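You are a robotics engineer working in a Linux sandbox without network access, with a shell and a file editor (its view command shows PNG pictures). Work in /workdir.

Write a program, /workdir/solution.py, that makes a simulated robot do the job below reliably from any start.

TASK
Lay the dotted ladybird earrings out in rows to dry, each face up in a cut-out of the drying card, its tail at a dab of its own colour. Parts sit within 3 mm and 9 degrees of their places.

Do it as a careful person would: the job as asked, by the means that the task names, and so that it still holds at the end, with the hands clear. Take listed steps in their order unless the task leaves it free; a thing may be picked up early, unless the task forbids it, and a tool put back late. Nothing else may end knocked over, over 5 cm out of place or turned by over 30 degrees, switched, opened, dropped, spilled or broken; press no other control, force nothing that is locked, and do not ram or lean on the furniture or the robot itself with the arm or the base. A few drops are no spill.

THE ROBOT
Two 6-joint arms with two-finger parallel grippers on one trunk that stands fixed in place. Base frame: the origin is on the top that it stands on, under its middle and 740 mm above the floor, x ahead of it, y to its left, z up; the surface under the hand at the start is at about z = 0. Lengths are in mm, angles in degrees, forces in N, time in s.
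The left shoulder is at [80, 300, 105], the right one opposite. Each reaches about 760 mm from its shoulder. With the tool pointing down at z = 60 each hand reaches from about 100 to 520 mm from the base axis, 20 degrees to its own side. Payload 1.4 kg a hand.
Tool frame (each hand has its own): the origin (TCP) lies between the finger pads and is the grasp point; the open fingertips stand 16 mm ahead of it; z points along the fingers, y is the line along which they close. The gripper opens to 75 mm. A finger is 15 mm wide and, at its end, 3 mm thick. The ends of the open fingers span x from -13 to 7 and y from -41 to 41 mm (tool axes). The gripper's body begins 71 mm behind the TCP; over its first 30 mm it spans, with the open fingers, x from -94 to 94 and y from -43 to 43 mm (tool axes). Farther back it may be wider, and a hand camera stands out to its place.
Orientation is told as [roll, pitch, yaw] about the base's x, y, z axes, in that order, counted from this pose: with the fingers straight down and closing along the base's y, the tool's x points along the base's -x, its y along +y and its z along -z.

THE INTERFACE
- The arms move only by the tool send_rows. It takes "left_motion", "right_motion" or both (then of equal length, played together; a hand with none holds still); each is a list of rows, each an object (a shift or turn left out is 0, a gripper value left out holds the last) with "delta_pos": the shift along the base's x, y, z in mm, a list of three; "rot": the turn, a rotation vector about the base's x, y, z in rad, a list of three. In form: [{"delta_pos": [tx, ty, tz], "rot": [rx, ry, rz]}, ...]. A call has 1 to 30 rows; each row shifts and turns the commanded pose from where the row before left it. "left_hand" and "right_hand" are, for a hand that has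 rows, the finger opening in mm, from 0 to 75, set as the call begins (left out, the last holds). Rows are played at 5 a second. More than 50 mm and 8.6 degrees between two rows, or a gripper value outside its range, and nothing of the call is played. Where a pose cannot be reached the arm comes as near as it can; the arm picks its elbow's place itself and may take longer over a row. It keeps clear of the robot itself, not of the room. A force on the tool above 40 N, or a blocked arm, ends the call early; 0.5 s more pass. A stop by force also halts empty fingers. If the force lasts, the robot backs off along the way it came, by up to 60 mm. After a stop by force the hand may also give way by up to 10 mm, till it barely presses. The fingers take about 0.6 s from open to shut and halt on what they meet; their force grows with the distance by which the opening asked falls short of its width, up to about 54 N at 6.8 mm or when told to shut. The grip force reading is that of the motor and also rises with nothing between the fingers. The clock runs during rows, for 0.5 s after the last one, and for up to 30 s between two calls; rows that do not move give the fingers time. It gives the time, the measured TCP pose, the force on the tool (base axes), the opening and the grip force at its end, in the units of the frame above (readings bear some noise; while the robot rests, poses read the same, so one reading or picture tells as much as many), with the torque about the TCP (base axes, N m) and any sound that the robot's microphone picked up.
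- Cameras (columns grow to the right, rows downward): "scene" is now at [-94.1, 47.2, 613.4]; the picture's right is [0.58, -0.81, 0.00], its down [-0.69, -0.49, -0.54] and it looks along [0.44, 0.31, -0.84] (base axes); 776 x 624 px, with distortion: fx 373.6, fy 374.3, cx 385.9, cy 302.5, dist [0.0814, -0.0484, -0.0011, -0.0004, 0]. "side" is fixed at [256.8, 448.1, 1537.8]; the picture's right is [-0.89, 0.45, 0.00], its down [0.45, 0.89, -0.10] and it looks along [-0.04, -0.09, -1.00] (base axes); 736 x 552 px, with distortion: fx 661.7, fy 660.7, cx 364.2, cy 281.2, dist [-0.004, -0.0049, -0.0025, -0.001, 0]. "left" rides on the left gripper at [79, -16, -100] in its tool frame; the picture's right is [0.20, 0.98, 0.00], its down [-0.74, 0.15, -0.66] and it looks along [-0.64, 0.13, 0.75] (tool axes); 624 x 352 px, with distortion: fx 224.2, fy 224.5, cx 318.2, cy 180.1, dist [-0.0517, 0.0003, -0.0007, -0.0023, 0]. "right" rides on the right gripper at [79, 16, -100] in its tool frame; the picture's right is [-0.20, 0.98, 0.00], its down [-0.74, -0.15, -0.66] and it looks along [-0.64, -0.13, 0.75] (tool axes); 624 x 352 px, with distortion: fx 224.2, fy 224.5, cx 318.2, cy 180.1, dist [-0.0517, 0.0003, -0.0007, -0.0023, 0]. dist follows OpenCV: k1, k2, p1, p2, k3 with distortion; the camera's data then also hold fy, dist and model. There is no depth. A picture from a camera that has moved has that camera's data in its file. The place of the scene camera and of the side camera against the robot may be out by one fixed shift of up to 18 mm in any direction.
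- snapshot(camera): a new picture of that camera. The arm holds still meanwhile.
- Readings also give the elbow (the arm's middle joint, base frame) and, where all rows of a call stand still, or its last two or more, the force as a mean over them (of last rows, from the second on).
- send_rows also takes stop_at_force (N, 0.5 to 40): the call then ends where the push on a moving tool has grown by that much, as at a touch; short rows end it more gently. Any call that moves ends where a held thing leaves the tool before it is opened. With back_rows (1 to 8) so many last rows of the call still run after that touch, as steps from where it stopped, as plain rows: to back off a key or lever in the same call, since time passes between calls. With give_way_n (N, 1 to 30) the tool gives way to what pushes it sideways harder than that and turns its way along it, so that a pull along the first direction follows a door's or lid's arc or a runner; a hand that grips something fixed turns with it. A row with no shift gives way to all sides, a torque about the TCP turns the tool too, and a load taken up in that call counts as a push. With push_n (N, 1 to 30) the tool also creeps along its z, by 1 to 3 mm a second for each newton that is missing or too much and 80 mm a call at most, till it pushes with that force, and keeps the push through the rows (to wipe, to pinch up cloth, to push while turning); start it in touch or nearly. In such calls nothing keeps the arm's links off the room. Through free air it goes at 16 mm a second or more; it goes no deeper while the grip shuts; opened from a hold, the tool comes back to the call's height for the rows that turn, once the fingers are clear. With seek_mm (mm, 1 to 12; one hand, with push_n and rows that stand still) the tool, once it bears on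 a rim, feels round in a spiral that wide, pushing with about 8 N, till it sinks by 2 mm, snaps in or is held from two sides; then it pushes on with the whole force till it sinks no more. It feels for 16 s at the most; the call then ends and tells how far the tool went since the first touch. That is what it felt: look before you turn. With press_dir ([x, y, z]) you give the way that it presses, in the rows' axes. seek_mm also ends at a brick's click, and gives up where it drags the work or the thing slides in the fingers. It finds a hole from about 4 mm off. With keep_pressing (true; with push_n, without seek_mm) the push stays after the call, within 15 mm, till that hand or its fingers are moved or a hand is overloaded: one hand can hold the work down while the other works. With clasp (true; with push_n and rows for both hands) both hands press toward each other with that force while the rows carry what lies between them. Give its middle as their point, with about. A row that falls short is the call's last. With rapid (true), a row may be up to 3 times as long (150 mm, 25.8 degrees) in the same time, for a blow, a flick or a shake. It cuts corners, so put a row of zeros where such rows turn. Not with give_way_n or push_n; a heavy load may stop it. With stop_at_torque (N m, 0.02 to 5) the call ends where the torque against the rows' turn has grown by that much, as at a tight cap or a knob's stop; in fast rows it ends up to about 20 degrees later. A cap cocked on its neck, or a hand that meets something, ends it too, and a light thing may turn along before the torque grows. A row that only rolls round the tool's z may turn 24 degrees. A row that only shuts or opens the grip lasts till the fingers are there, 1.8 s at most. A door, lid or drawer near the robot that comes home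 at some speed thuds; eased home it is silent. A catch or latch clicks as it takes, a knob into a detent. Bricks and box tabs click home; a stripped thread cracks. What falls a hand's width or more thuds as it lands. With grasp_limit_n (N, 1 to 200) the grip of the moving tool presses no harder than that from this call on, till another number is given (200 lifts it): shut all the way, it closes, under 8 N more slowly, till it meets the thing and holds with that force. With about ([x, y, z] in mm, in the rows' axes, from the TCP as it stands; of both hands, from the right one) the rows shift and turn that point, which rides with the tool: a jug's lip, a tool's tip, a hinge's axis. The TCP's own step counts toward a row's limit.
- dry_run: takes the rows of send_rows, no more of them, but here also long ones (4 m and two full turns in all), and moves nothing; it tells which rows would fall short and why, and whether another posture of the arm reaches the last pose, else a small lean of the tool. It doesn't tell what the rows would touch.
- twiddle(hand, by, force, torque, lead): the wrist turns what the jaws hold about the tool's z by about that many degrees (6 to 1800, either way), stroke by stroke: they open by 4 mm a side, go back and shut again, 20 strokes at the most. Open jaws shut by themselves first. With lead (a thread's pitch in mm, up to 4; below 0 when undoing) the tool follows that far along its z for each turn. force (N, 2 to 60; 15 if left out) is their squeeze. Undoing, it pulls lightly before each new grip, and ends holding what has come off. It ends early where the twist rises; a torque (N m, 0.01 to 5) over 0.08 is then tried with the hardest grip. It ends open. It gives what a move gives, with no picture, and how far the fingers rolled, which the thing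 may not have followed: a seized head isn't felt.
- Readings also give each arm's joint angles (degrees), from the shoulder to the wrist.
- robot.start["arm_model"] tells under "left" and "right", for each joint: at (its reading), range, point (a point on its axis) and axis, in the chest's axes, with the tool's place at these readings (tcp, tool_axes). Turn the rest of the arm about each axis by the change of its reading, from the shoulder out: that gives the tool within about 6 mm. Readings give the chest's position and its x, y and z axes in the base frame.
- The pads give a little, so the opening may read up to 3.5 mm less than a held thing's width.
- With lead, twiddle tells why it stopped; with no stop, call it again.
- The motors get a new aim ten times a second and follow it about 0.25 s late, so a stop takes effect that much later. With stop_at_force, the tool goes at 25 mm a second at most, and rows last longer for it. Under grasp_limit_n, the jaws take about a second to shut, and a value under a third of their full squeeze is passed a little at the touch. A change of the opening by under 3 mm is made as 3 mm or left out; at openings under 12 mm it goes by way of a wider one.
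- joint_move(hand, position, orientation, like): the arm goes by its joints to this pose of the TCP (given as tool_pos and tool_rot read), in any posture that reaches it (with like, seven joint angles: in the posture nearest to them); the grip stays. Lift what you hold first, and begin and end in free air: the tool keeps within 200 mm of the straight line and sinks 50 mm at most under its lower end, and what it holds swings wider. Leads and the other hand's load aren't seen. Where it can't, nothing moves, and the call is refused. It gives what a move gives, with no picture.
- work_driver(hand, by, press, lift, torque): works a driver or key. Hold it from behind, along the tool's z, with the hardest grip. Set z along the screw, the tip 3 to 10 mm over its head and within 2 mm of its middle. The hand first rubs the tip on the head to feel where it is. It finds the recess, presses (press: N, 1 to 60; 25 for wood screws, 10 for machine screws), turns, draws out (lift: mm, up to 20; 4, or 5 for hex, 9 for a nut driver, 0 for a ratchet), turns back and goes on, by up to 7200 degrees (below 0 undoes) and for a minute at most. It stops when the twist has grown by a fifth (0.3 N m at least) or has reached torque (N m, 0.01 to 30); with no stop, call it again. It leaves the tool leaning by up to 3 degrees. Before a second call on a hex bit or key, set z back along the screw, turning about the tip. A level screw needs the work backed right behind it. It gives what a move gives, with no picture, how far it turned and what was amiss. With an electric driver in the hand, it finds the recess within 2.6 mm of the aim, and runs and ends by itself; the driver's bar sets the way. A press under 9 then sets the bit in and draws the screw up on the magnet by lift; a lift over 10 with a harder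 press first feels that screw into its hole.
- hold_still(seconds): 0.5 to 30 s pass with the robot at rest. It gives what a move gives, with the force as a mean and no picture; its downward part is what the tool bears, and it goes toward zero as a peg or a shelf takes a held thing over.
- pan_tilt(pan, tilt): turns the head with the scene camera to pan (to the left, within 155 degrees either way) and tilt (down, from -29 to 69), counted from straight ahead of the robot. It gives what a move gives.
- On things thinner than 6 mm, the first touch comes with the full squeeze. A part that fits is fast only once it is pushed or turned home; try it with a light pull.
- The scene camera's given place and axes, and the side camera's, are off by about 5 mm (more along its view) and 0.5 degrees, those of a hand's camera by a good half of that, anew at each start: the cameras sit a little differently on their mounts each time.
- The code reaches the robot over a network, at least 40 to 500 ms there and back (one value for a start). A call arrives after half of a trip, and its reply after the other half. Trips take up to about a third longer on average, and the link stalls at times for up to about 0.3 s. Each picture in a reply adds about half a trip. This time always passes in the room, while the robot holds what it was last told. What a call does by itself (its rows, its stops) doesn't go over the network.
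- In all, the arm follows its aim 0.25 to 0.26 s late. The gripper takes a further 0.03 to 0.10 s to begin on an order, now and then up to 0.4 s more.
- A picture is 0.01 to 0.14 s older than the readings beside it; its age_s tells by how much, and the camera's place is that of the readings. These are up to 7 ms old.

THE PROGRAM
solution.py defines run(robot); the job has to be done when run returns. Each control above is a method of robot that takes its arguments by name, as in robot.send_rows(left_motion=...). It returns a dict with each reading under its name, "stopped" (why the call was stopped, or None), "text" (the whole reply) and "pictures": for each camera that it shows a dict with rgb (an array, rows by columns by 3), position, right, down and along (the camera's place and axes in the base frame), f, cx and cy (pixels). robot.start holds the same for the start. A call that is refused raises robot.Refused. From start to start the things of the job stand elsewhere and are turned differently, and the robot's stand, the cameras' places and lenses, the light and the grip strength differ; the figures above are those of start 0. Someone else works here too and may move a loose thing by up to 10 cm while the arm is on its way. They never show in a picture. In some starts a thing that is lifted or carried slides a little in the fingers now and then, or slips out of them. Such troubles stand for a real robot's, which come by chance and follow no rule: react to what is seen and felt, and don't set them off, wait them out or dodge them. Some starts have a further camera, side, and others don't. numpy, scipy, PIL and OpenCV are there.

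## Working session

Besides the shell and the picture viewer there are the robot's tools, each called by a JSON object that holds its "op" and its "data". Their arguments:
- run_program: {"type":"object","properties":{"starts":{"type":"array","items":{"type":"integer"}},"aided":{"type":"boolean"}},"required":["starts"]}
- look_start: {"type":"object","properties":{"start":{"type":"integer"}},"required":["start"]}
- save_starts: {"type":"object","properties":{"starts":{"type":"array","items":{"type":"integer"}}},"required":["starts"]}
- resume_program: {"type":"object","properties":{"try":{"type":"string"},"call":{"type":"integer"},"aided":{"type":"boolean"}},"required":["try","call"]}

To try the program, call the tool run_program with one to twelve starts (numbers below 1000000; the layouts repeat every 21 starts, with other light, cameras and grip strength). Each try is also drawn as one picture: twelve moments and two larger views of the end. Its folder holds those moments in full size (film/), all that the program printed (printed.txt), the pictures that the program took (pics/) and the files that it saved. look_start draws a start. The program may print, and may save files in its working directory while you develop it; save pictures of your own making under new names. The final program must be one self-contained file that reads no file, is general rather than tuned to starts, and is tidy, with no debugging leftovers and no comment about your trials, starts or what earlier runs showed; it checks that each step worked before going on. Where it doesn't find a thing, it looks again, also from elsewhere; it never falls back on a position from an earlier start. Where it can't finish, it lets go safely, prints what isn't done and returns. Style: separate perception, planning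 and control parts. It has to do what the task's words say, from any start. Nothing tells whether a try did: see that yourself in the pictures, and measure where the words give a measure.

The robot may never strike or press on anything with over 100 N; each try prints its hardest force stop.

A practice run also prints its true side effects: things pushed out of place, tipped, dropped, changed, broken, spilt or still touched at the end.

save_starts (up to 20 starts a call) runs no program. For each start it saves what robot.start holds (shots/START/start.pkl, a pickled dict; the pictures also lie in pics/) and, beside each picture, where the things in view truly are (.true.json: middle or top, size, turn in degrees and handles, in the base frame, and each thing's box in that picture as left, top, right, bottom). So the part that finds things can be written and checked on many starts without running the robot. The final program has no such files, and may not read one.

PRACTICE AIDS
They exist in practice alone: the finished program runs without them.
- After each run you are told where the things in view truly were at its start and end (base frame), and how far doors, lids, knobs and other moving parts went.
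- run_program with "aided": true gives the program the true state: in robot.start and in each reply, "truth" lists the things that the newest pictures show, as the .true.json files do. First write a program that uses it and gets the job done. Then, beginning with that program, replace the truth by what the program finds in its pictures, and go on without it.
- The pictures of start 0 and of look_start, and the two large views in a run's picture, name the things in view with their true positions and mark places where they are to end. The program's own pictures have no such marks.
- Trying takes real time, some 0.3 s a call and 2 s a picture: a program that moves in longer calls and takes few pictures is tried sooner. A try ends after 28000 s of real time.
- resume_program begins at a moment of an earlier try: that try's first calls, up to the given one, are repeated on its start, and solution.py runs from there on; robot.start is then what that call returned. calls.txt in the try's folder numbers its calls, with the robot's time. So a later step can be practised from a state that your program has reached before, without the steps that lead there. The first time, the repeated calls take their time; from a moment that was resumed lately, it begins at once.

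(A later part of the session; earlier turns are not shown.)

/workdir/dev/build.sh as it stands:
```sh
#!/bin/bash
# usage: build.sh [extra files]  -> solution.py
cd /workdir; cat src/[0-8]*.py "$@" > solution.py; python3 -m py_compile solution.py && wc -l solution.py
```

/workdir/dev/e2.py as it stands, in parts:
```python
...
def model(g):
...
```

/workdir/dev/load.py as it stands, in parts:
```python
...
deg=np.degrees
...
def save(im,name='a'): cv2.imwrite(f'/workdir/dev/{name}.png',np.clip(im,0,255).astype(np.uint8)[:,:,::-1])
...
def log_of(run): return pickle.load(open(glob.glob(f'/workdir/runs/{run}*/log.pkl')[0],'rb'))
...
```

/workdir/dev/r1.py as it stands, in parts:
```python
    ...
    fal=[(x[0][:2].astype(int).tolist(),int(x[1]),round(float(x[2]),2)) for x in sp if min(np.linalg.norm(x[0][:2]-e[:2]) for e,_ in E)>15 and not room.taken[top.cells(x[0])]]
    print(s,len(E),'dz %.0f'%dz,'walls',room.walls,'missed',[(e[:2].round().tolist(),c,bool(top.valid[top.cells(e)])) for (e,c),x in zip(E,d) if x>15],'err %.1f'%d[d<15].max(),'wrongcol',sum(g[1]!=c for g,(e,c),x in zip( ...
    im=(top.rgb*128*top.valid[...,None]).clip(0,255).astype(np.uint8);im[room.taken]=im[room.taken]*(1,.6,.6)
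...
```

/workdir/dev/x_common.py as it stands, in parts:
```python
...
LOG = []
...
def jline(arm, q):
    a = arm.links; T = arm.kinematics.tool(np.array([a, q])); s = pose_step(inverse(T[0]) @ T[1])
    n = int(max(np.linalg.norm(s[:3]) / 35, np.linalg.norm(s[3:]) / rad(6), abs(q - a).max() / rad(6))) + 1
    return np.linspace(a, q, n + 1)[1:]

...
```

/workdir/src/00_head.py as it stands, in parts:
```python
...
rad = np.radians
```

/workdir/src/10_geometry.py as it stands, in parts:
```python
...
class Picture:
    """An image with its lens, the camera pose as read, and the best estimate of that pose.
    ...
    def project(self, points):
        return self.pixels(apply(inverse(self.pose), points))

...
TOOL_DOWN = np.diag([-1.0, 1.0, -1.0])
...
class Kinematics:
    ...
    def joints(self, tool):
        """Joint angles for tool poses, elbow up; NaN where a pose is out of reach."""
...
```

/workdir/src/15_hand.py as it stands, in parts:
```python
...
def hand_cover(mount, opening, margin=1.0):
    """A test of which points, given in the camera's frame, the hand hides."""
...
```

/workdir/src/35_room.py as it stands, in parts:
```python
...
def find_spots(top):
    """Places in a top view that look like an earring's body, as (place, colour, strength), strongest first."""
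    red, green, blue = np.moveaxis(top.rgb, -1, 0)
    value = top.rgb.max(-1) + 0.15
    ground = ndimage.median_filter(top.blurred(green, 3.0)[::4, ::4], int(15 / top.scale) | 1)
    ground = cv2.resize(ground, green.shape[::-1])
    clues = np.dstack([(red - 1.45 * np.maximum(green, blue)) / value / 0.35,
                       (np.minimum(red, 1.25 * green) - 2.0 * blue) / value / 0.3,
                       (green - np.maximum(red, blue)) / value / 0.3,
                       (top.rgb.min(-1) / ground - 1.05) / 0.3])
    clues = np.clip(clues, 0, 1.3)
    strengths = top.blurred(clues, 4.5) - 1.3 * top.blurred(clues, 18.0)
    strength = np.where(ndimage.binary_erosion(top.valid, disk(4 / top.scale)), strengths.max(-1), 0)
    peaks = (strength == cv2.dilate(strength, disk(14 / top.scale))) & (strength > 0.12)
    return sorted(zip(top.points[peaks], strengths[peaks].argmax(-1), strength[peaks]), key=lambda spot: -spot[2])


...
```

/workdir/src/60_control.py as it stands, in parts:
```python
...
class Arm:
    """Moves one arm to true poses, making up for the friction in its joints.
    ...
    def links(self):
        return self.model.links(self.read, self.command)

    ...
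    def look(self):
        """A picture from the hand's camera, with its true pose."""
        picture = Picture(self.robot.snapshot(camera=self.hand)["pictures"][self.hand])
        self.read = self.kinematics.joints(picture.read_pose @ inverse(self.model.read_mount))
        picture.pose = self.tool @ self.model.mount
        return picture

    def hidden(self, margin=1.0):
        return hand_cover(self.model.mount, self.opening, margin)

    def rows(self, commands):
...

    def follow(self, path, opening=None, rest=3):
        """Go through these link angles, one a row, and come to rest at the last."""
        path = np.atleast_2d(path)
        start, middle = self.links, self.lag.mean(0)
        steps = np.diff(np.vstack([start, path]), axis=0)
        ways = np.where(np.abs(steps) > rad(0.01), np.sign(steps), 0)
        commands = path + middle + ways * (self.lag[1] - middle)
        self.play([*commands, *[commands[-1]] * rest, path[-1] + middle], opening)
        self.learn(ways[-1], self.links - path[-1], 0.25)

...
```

View /workdir/dev/a.png

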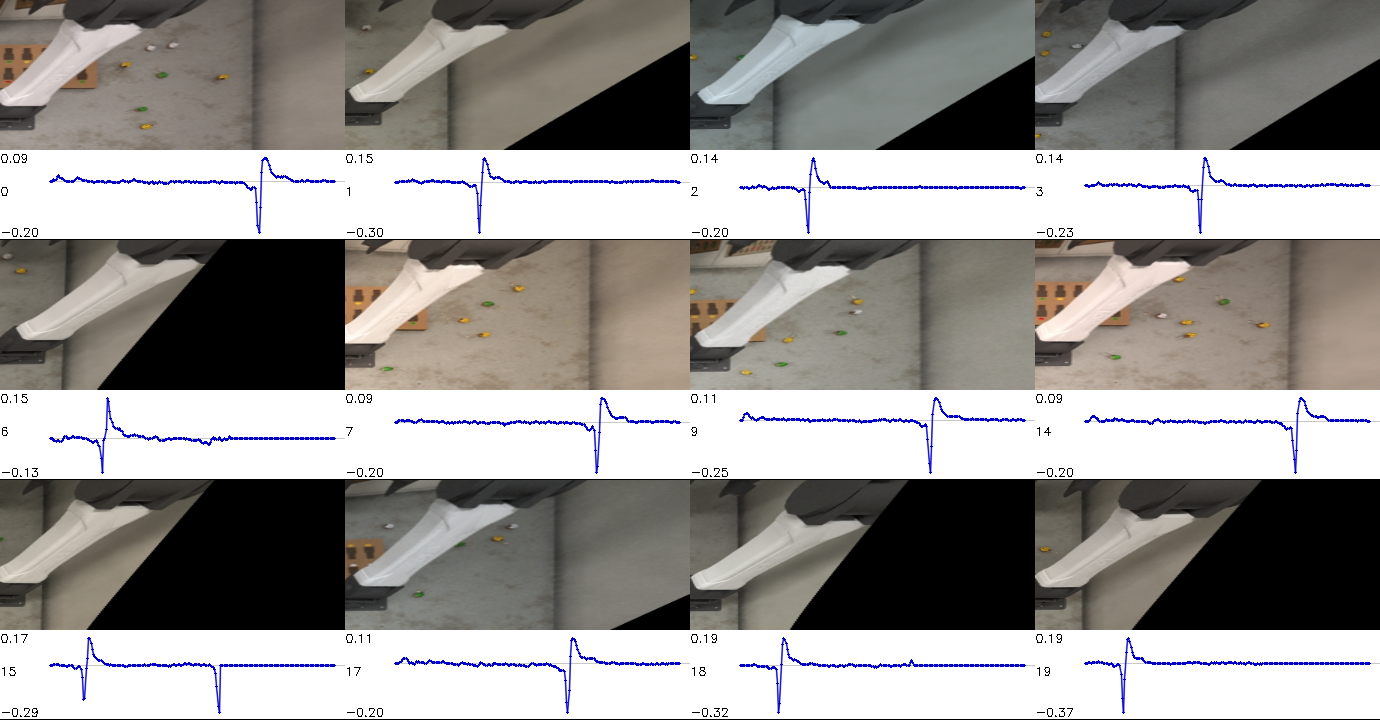

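```bash
cd /workdir; sed -i 's/(top.rgb.min(-1) \/ ground - 1.05)/(top.rgb.min(-1) \/ np.maximum(ground, 0.3) - 1.05)/' src/35_room.py; python3 - <<'E'
s=open('dev/r1.py').read()
s=s.replace("'err %.1f'%d[d<15].max()","'err %.1f'%d[d<15].max(initial=0)").replace("min(g[2] for g,x in zip(got,d) if x<15 and g[1]==k)","min((g[2] for g,x in zip(got,d) if x<15 and g[1]==k),default=0)")
open('dev/r1.py','w').write(s)
E
python3 dev/r1.py 0 6 12 15 17 20 | cut -c1-330
```

```text
0 15 dz -8 walls [inf, np.float64(815.0)] missed [([98.0, 8.0], 0, True), ([-41.0, 31.0], 0, False), ([147.0, 657.0], 1, True), ([-50.0, 506.0], 1, True), ([57.0, 191.0], 2, False), ([154.0, 537.0], 2, True), ([308.0, 16.0], 3, True), ([272.0, 558.0], 3, False), ([272.0, -97.0], 2, True), ([18.0, 497.0], 2, True), ([240.0, -23.0
6 16 dz 2 walls [inf, np.float64(455.0)] missed [([276.0, -227.0], 0, True), ([451.0, 302.0], 1, True), ([389.0, 205.0], 1, True), ([332.0, -250.0], 2, True), ([319.0, 248.0], 2, True), ([514.0, -281.0], 3, True), ([507.0, 274.0], 3, True), ([598.0, -349.0], 2, True), ([213.0, 157.0], 2, True), ([403.0, -371.0], 3, True), ([416.
12 16 dz 0 walls [inf, np.float64(667.5)] missed [([87.0, -87.0], 0, True), ([-41.0, -170.0], 0, True), ([199.0, 508.0], 1, False), ([33.0, 380.0], 1, False), ([-126.0, 108.0], 2, True), ([28.0, 501.0], 2, True), ([275.0, 4.0], 3, True), ([369.0, 446.0], 3, True), ([273.0, -157.0], 2, True), ([-143.0, 366.0], 2, True), ([158.0, 
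15 16 dz 12 walls [inf, np.float64(420.0)] missed [([319.0, -164.0], 0, True), ([184.0, -287.0], 0, True), ([266.0, 223.0], 1, True), ([94.0, 275.0], 1, False), ([233.0, 301.0], 2, True), ([387.0, 293.0], 3, True), ([280.0, -368.0], 2, True), ([71.0, 46.0], 2, True), ([326.0, -374.0], 3, True), ([309.0, 167.0], 3, True), ([162.0
17 15 dz 6 walls [inf, np.float64(745.0)] missed [([324.0, 40.0], 0, True), ([236.0, -15.0], 0, True), ([487.0, 590.0], 1, False), ([391.0, 663.0], 1, True), ([118.0, 126.0], 2, True), ([369.0, 587.0], 2, False), ([575.0, 68.0], 3, True), ([441.0, 693.0], 3, False), ([532.0, 16.0], 2, True), ([167.0, 508.0], 2, True), ([425.0, 1
20 15 dz -8 walls [inf, np.float64(435.0)] missed [([290.0, -185.0], 0, True), ([493.0, 279.0], 1, True), ([71.0, 256.0], 1, False), ([225.0, -152.0], 2, True), ([426.0, -185.0], 3, True), ([433.0, 444.0], 3, False), ([449.0, -224.0], 2, True), ([238.0, 288.0], 2, True), ([468.0, -289.0], 3, True), ([311.0, -243.0], 0, True), ([
```

View /workdir/dev/a.png

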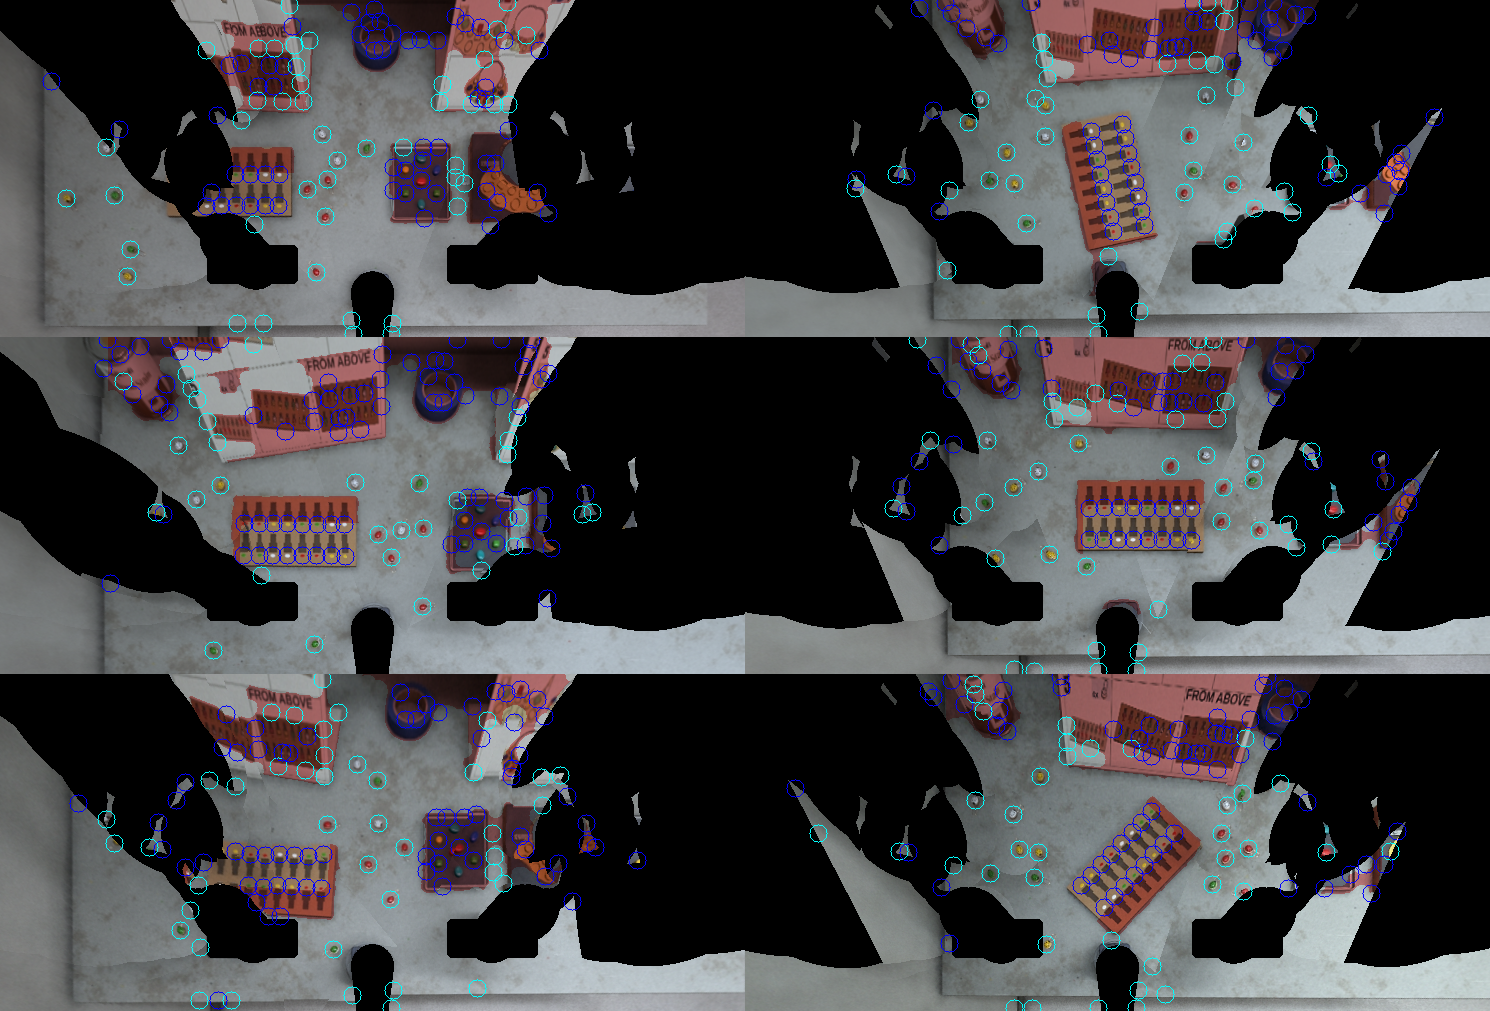

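```bash
cd /workdir; python3 - <<'E'
s=open('src/60_control.py').read()
s=s.replace('''        picture.pose = self.tool @ self.model.mount
        return picture

    def hidden(self, margin=1.0):
        return hand_cover(self.model.mount, self.opening, margin)
''','''        picture.pose = self.tool @ self.model.mount
        picture.hidden = hand_cover(self.model.mount, self.opening)
        return picture
''')
s=s.replace('''    def follow(self, path,''','''    def swing(self, joints):
        """Go by the joints to a posture that lies in the arm's own plane, straight ahead."""
        tool = self.kinematics.tool(joints)
        turn = Rotation.from_matrix(tool[:3, :3] @ TOOL_DOWN).as_euler("xyz", degrees=True)
        shoulder, elbow, pitch = np.degrees(joints[1:4]).tolist()
        reply = self.robot.joint_move(hand=self.hand, position=tool[:3, 3].tolist(), orientation=turn.tolist(),
                                      like=[0.0, shoulder, 0.0, elbow, pitch, 90.0, 0.0])
        LOG.append(("move", self.hand, joints, reply))
        self.command = self.read = joints

    def follow(self, path,''')
open('src/60_control.py','w').write(s)
E
cat > dev/x6.py <<'E'
HOME, UPRIGHT, PARK = rad([[0, -20, 110, 82, 0, 0], [0, -36, 88, 10, 0, 0], [0, -50, 58, 10, 0, 0]])
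def scene(robot, arms, tag):
    r = robot.snapshot(camera="scene")
    LOG.append(("scene", tag, r["pictures"]["scene"], r.get("truth"), [a.links for a in arms], [a.opening for a in arms]))

def work(robot):
    arms = [Arm(robot, h) for h in ("left", "right")]
    LOG.append(("start", robot.start, [a.links for a in arms]))
    for a in arms:
        a.follow(jline(a, np.r_[a.links[0], HOME[1:]]), 30); a.follow(jline(a, HOME)); a.follow(jline(a, UPRIGHT)); a.swing(PARK)
    for pan, tilt in ((50, 58), (0, 60), (-50, 58)):
        robot.pan_tilt(pan=pan, tilt=tilt); scene(robot, arms, "fold")
    for a in arms:
        a.swing(UPRIGHT); a.follow(jline(a, HOME))

def run(robot):
    try:
        work(robot)
    finally:
        pickle.dump(LOG, open("log.pkl", "wb"))
E
dev/build.sh dev/x_common.py dev/x6.py
```

```text
1171 solution.py
```

{"op": "run_program", "data": {"starts": [10], "aided": true}}

```text
start 10: the program ran to its end; ended at 42 s after 18 calls; force stops 0; side effects: none; picture: runs/014_start10/film.png
truly, at the start (base frame, mm): drying card middle [225.0, 410.0, 6.0], turned -90.0 degrees; red ladybird earring middle [254.0, 199.0, 5.0], turned -130.0 degrees; red ladybird earring middle [74.0, 87.0, 5.0], turned 156.0 degrees; yellow ladybird earring middle [215.0, 756.0, 5.0], turned -22.0 degrees; yellow ladybird earring middle [88.0, 620.0, 5.0], turned -106.0 degrees; green ladybird earring middle [129.0, 173.0, 5.0], turned -162.0 degrees; green ladybird earring middle [283.0, 682.0, 5.0], turned -124.0 degrees; white ladybird earring middle [361.0, 294.0, 5.0], turned 4.0 degrees; white ladybird earring middle [389.0, 656.0, 5.0], turned -158.0 degrees; green ladybird earring middle [356.0, 84.0, 5.0], turned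 -71.0 degrees; green ladybird earring middle [15.0, 446.0, 5.0], turned 113.0 degrees; white ladybird earring middle [176.0, 188.0, 5.0], turned -12.0 degrees; white ladybird earring middle [281.0, 610.0, 5.0], turned -58.0 degrees; red ladybird earring middle [227.0, 103.0, 5.0], turned 63.0 degrees; red ladybird earring middle [326.0, 144.0, 5.0], turned 166.0 degrees; yellow ladybird earring middle [357.0, 544.0, 5.0], turned 21.0 degrees
truly, at the end (base frame, mm): drying card middle [225.0, 410.0, 6.0], turned -90.0 degrees; red ladybird earring middle [254.0, 199.0, 5.0], turned -130.0 degrees; red ladybird earring middle [74.0, 87.0, 5.0], turned 156.0 degrees; yellow ladybird earring middle [215.0, 756.0, 5.0], turned -22.0 degrees; yellow ladybird earring middle [88.0, 620.0, 5.0], turned -106.0 degrees; green ladybird earring middle [129.0, 173.0, 5.0], turned -162.0 degrees; green ladybird earring middle [283.0, 682.0, 5.0], turned -124.0 degrees; white ladybird earring middle [361.0, 294.0, 5.0], turned 4.0 degrees; white ladybird earring middle [389.0, 656.0, 5.0], turned -158.0 degrees; green ladybird earring middle [356.0, 84.0, 5.0], turned -71.0 degrees; green ladybird earring middle [15.0, 446.0, 5.0], turned 113.0 degrees; white ladybird earring middle [176.0, 188.0, 5.0], turned -12.0 degrees; white ladybird earring middle [281.0, 610.0, 5.0], turned -58.0 degrees; red ladybird earring middle [227.0, 103.0, 5.0], turned 63.0 degrees; red ladybird earring middle [326.0, 144.0, 5.0], turned 166.0 degrees; yellow ladybird earring middle [357.0, 544.0, 5.0], turned 21.0 degrees
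```

```bash
cd /workdir; cat > dev/t11.py <<'E'
exec(open('/workdir/dev/load.py').read())
L=log_of('014')
for l in L:
    if l[0]=='move': r=l[3];print(l[1],deg(l[2]).round(),r[l[1]+'_joint angles'],r['t'],r['stopped'],[k for k in r if 'reach' in k or 'move' in k])
S=[l for l in L if l[0]=='scene']
save(np.hstack([cv2.resize(l[2]['rgb'],None,fx=.65,fy=.65,interpolation=cv2.INTER_AREA) for l in S]))
E
python3 dev/t11.py
```

```text
left [ -1. -20. 110.  82.   0.   0.] [0.7, -21.0, 0.0, 110.3, 82.4, 90.1, 0.0] 3.1 None []
left [  0. -20. 110.  82.   0.   0.] [-0.1, -19.9, 0.0, 110.1, 82.1, 89.9, -0.2] 4.8 None []
left [ -0. -36.  88.  10.  -0.  -0.] [-0.6, -37.0, 0.0, 88.3, 10.2, 89.4, 0.8] 10.2 None []
left [  0. -50.  58.  10.   0.   0.] [-0.5, -52.2, 0.0, 57.3, 7.1, 89.5, 0.6] 11.5 None []
right [  1. -20. 110.  82.   0.   0.] [0.5, -20.6, 0.0, 110.2, 82.0, 90.2, 0.0] 13.9 None []
right [  0. -20. 110.  82.  -0.  -0.] [-0.4, -19.7, 0.0, 110.1, 82.0, 89.8, -0.3] 15.6 None []
right [  0. -36.  88.  10.   0.   0.] [-0.6, -36.9, 0.0, 87.4, 10.5, 89.7, 0.7] 21.1 None []
right [  0. -50.  58.  10.   0.   0.] [-0.9, -52.1, 0.0, 56.9, 7.6, 89.1, 1.0] 22.4 None []
left [  0. -36.  88.  10.   0.   0.] [0.5, -33.7, 0.0, 89.1, 11.4, 90.1, -0.2] 29.3 None []
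left [ -0. -20. 110.  82.  -0.   0.] [0.1, -19.5, 0.0, 110.4, 81.8, 89.9, -0.1] 34.8 None []
right [  0. -36.  88.  10.   0.   0.] [1.1, -33.6, 0.0, 88.6, 12.0, 91.5, -1.2] 36.0 None []
right [  0. -20. 110.  82.   0.  -0.] [0.0, -19.7, 0.0, 110.3, 82.2, 89.6, 0.1] 41.5 None []
```

View /workdir/dev/a.png

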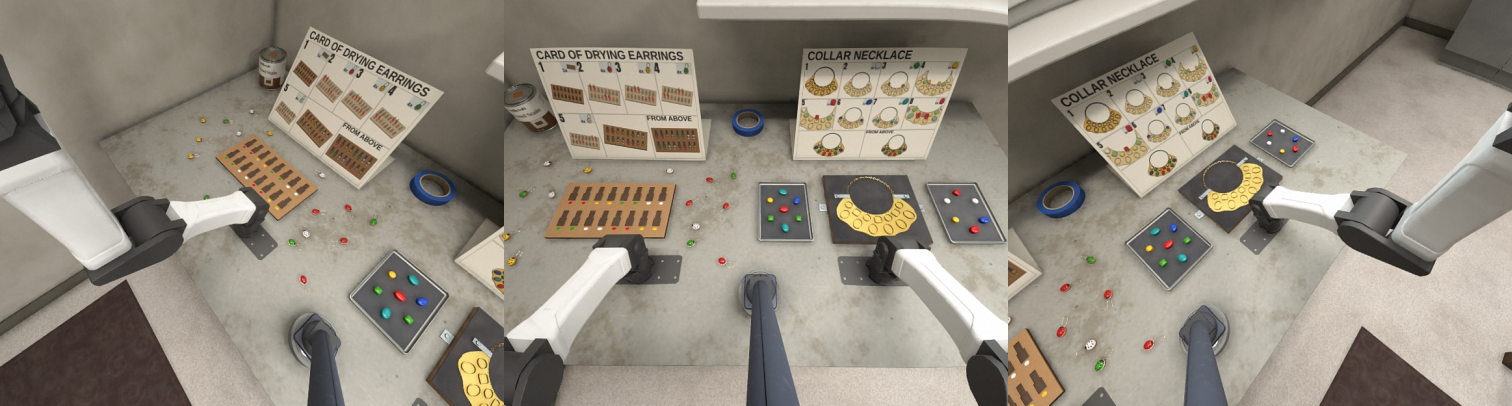

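```bash
cd /workdir; cat > dev/t12.py <<'E'
exec(open('/workdir/dev/load.py').read())
L=log_of('014');S=[l for l in L if l[0]=='scene'];st=L[0][1]
a=Picture(S[1][2]);b=Picture(st['pictures']['side'])
ims=[]
for p in (a,b):
    im=np.ascontiguousarray(p.rgb.astype(np.uint8))
    for x,col in((450,(255,0,0)),(500,(0,255,0)),(550,(0,0,255)),(600,(255,0,255))):
        z=610-(x+82)*np.tan(rad(24))
        uv=p.project(np.array([[x,y,z] for y in np.arange(-400,301,100.)]))
        for u in uv: cv2.circle(im,tuple(int(v) for v in u),2,col,-1)
    ims.append(im[:552])
save(np.hstack(ims))
E
python3 dev/t12.py
```

```text
(no output)
```

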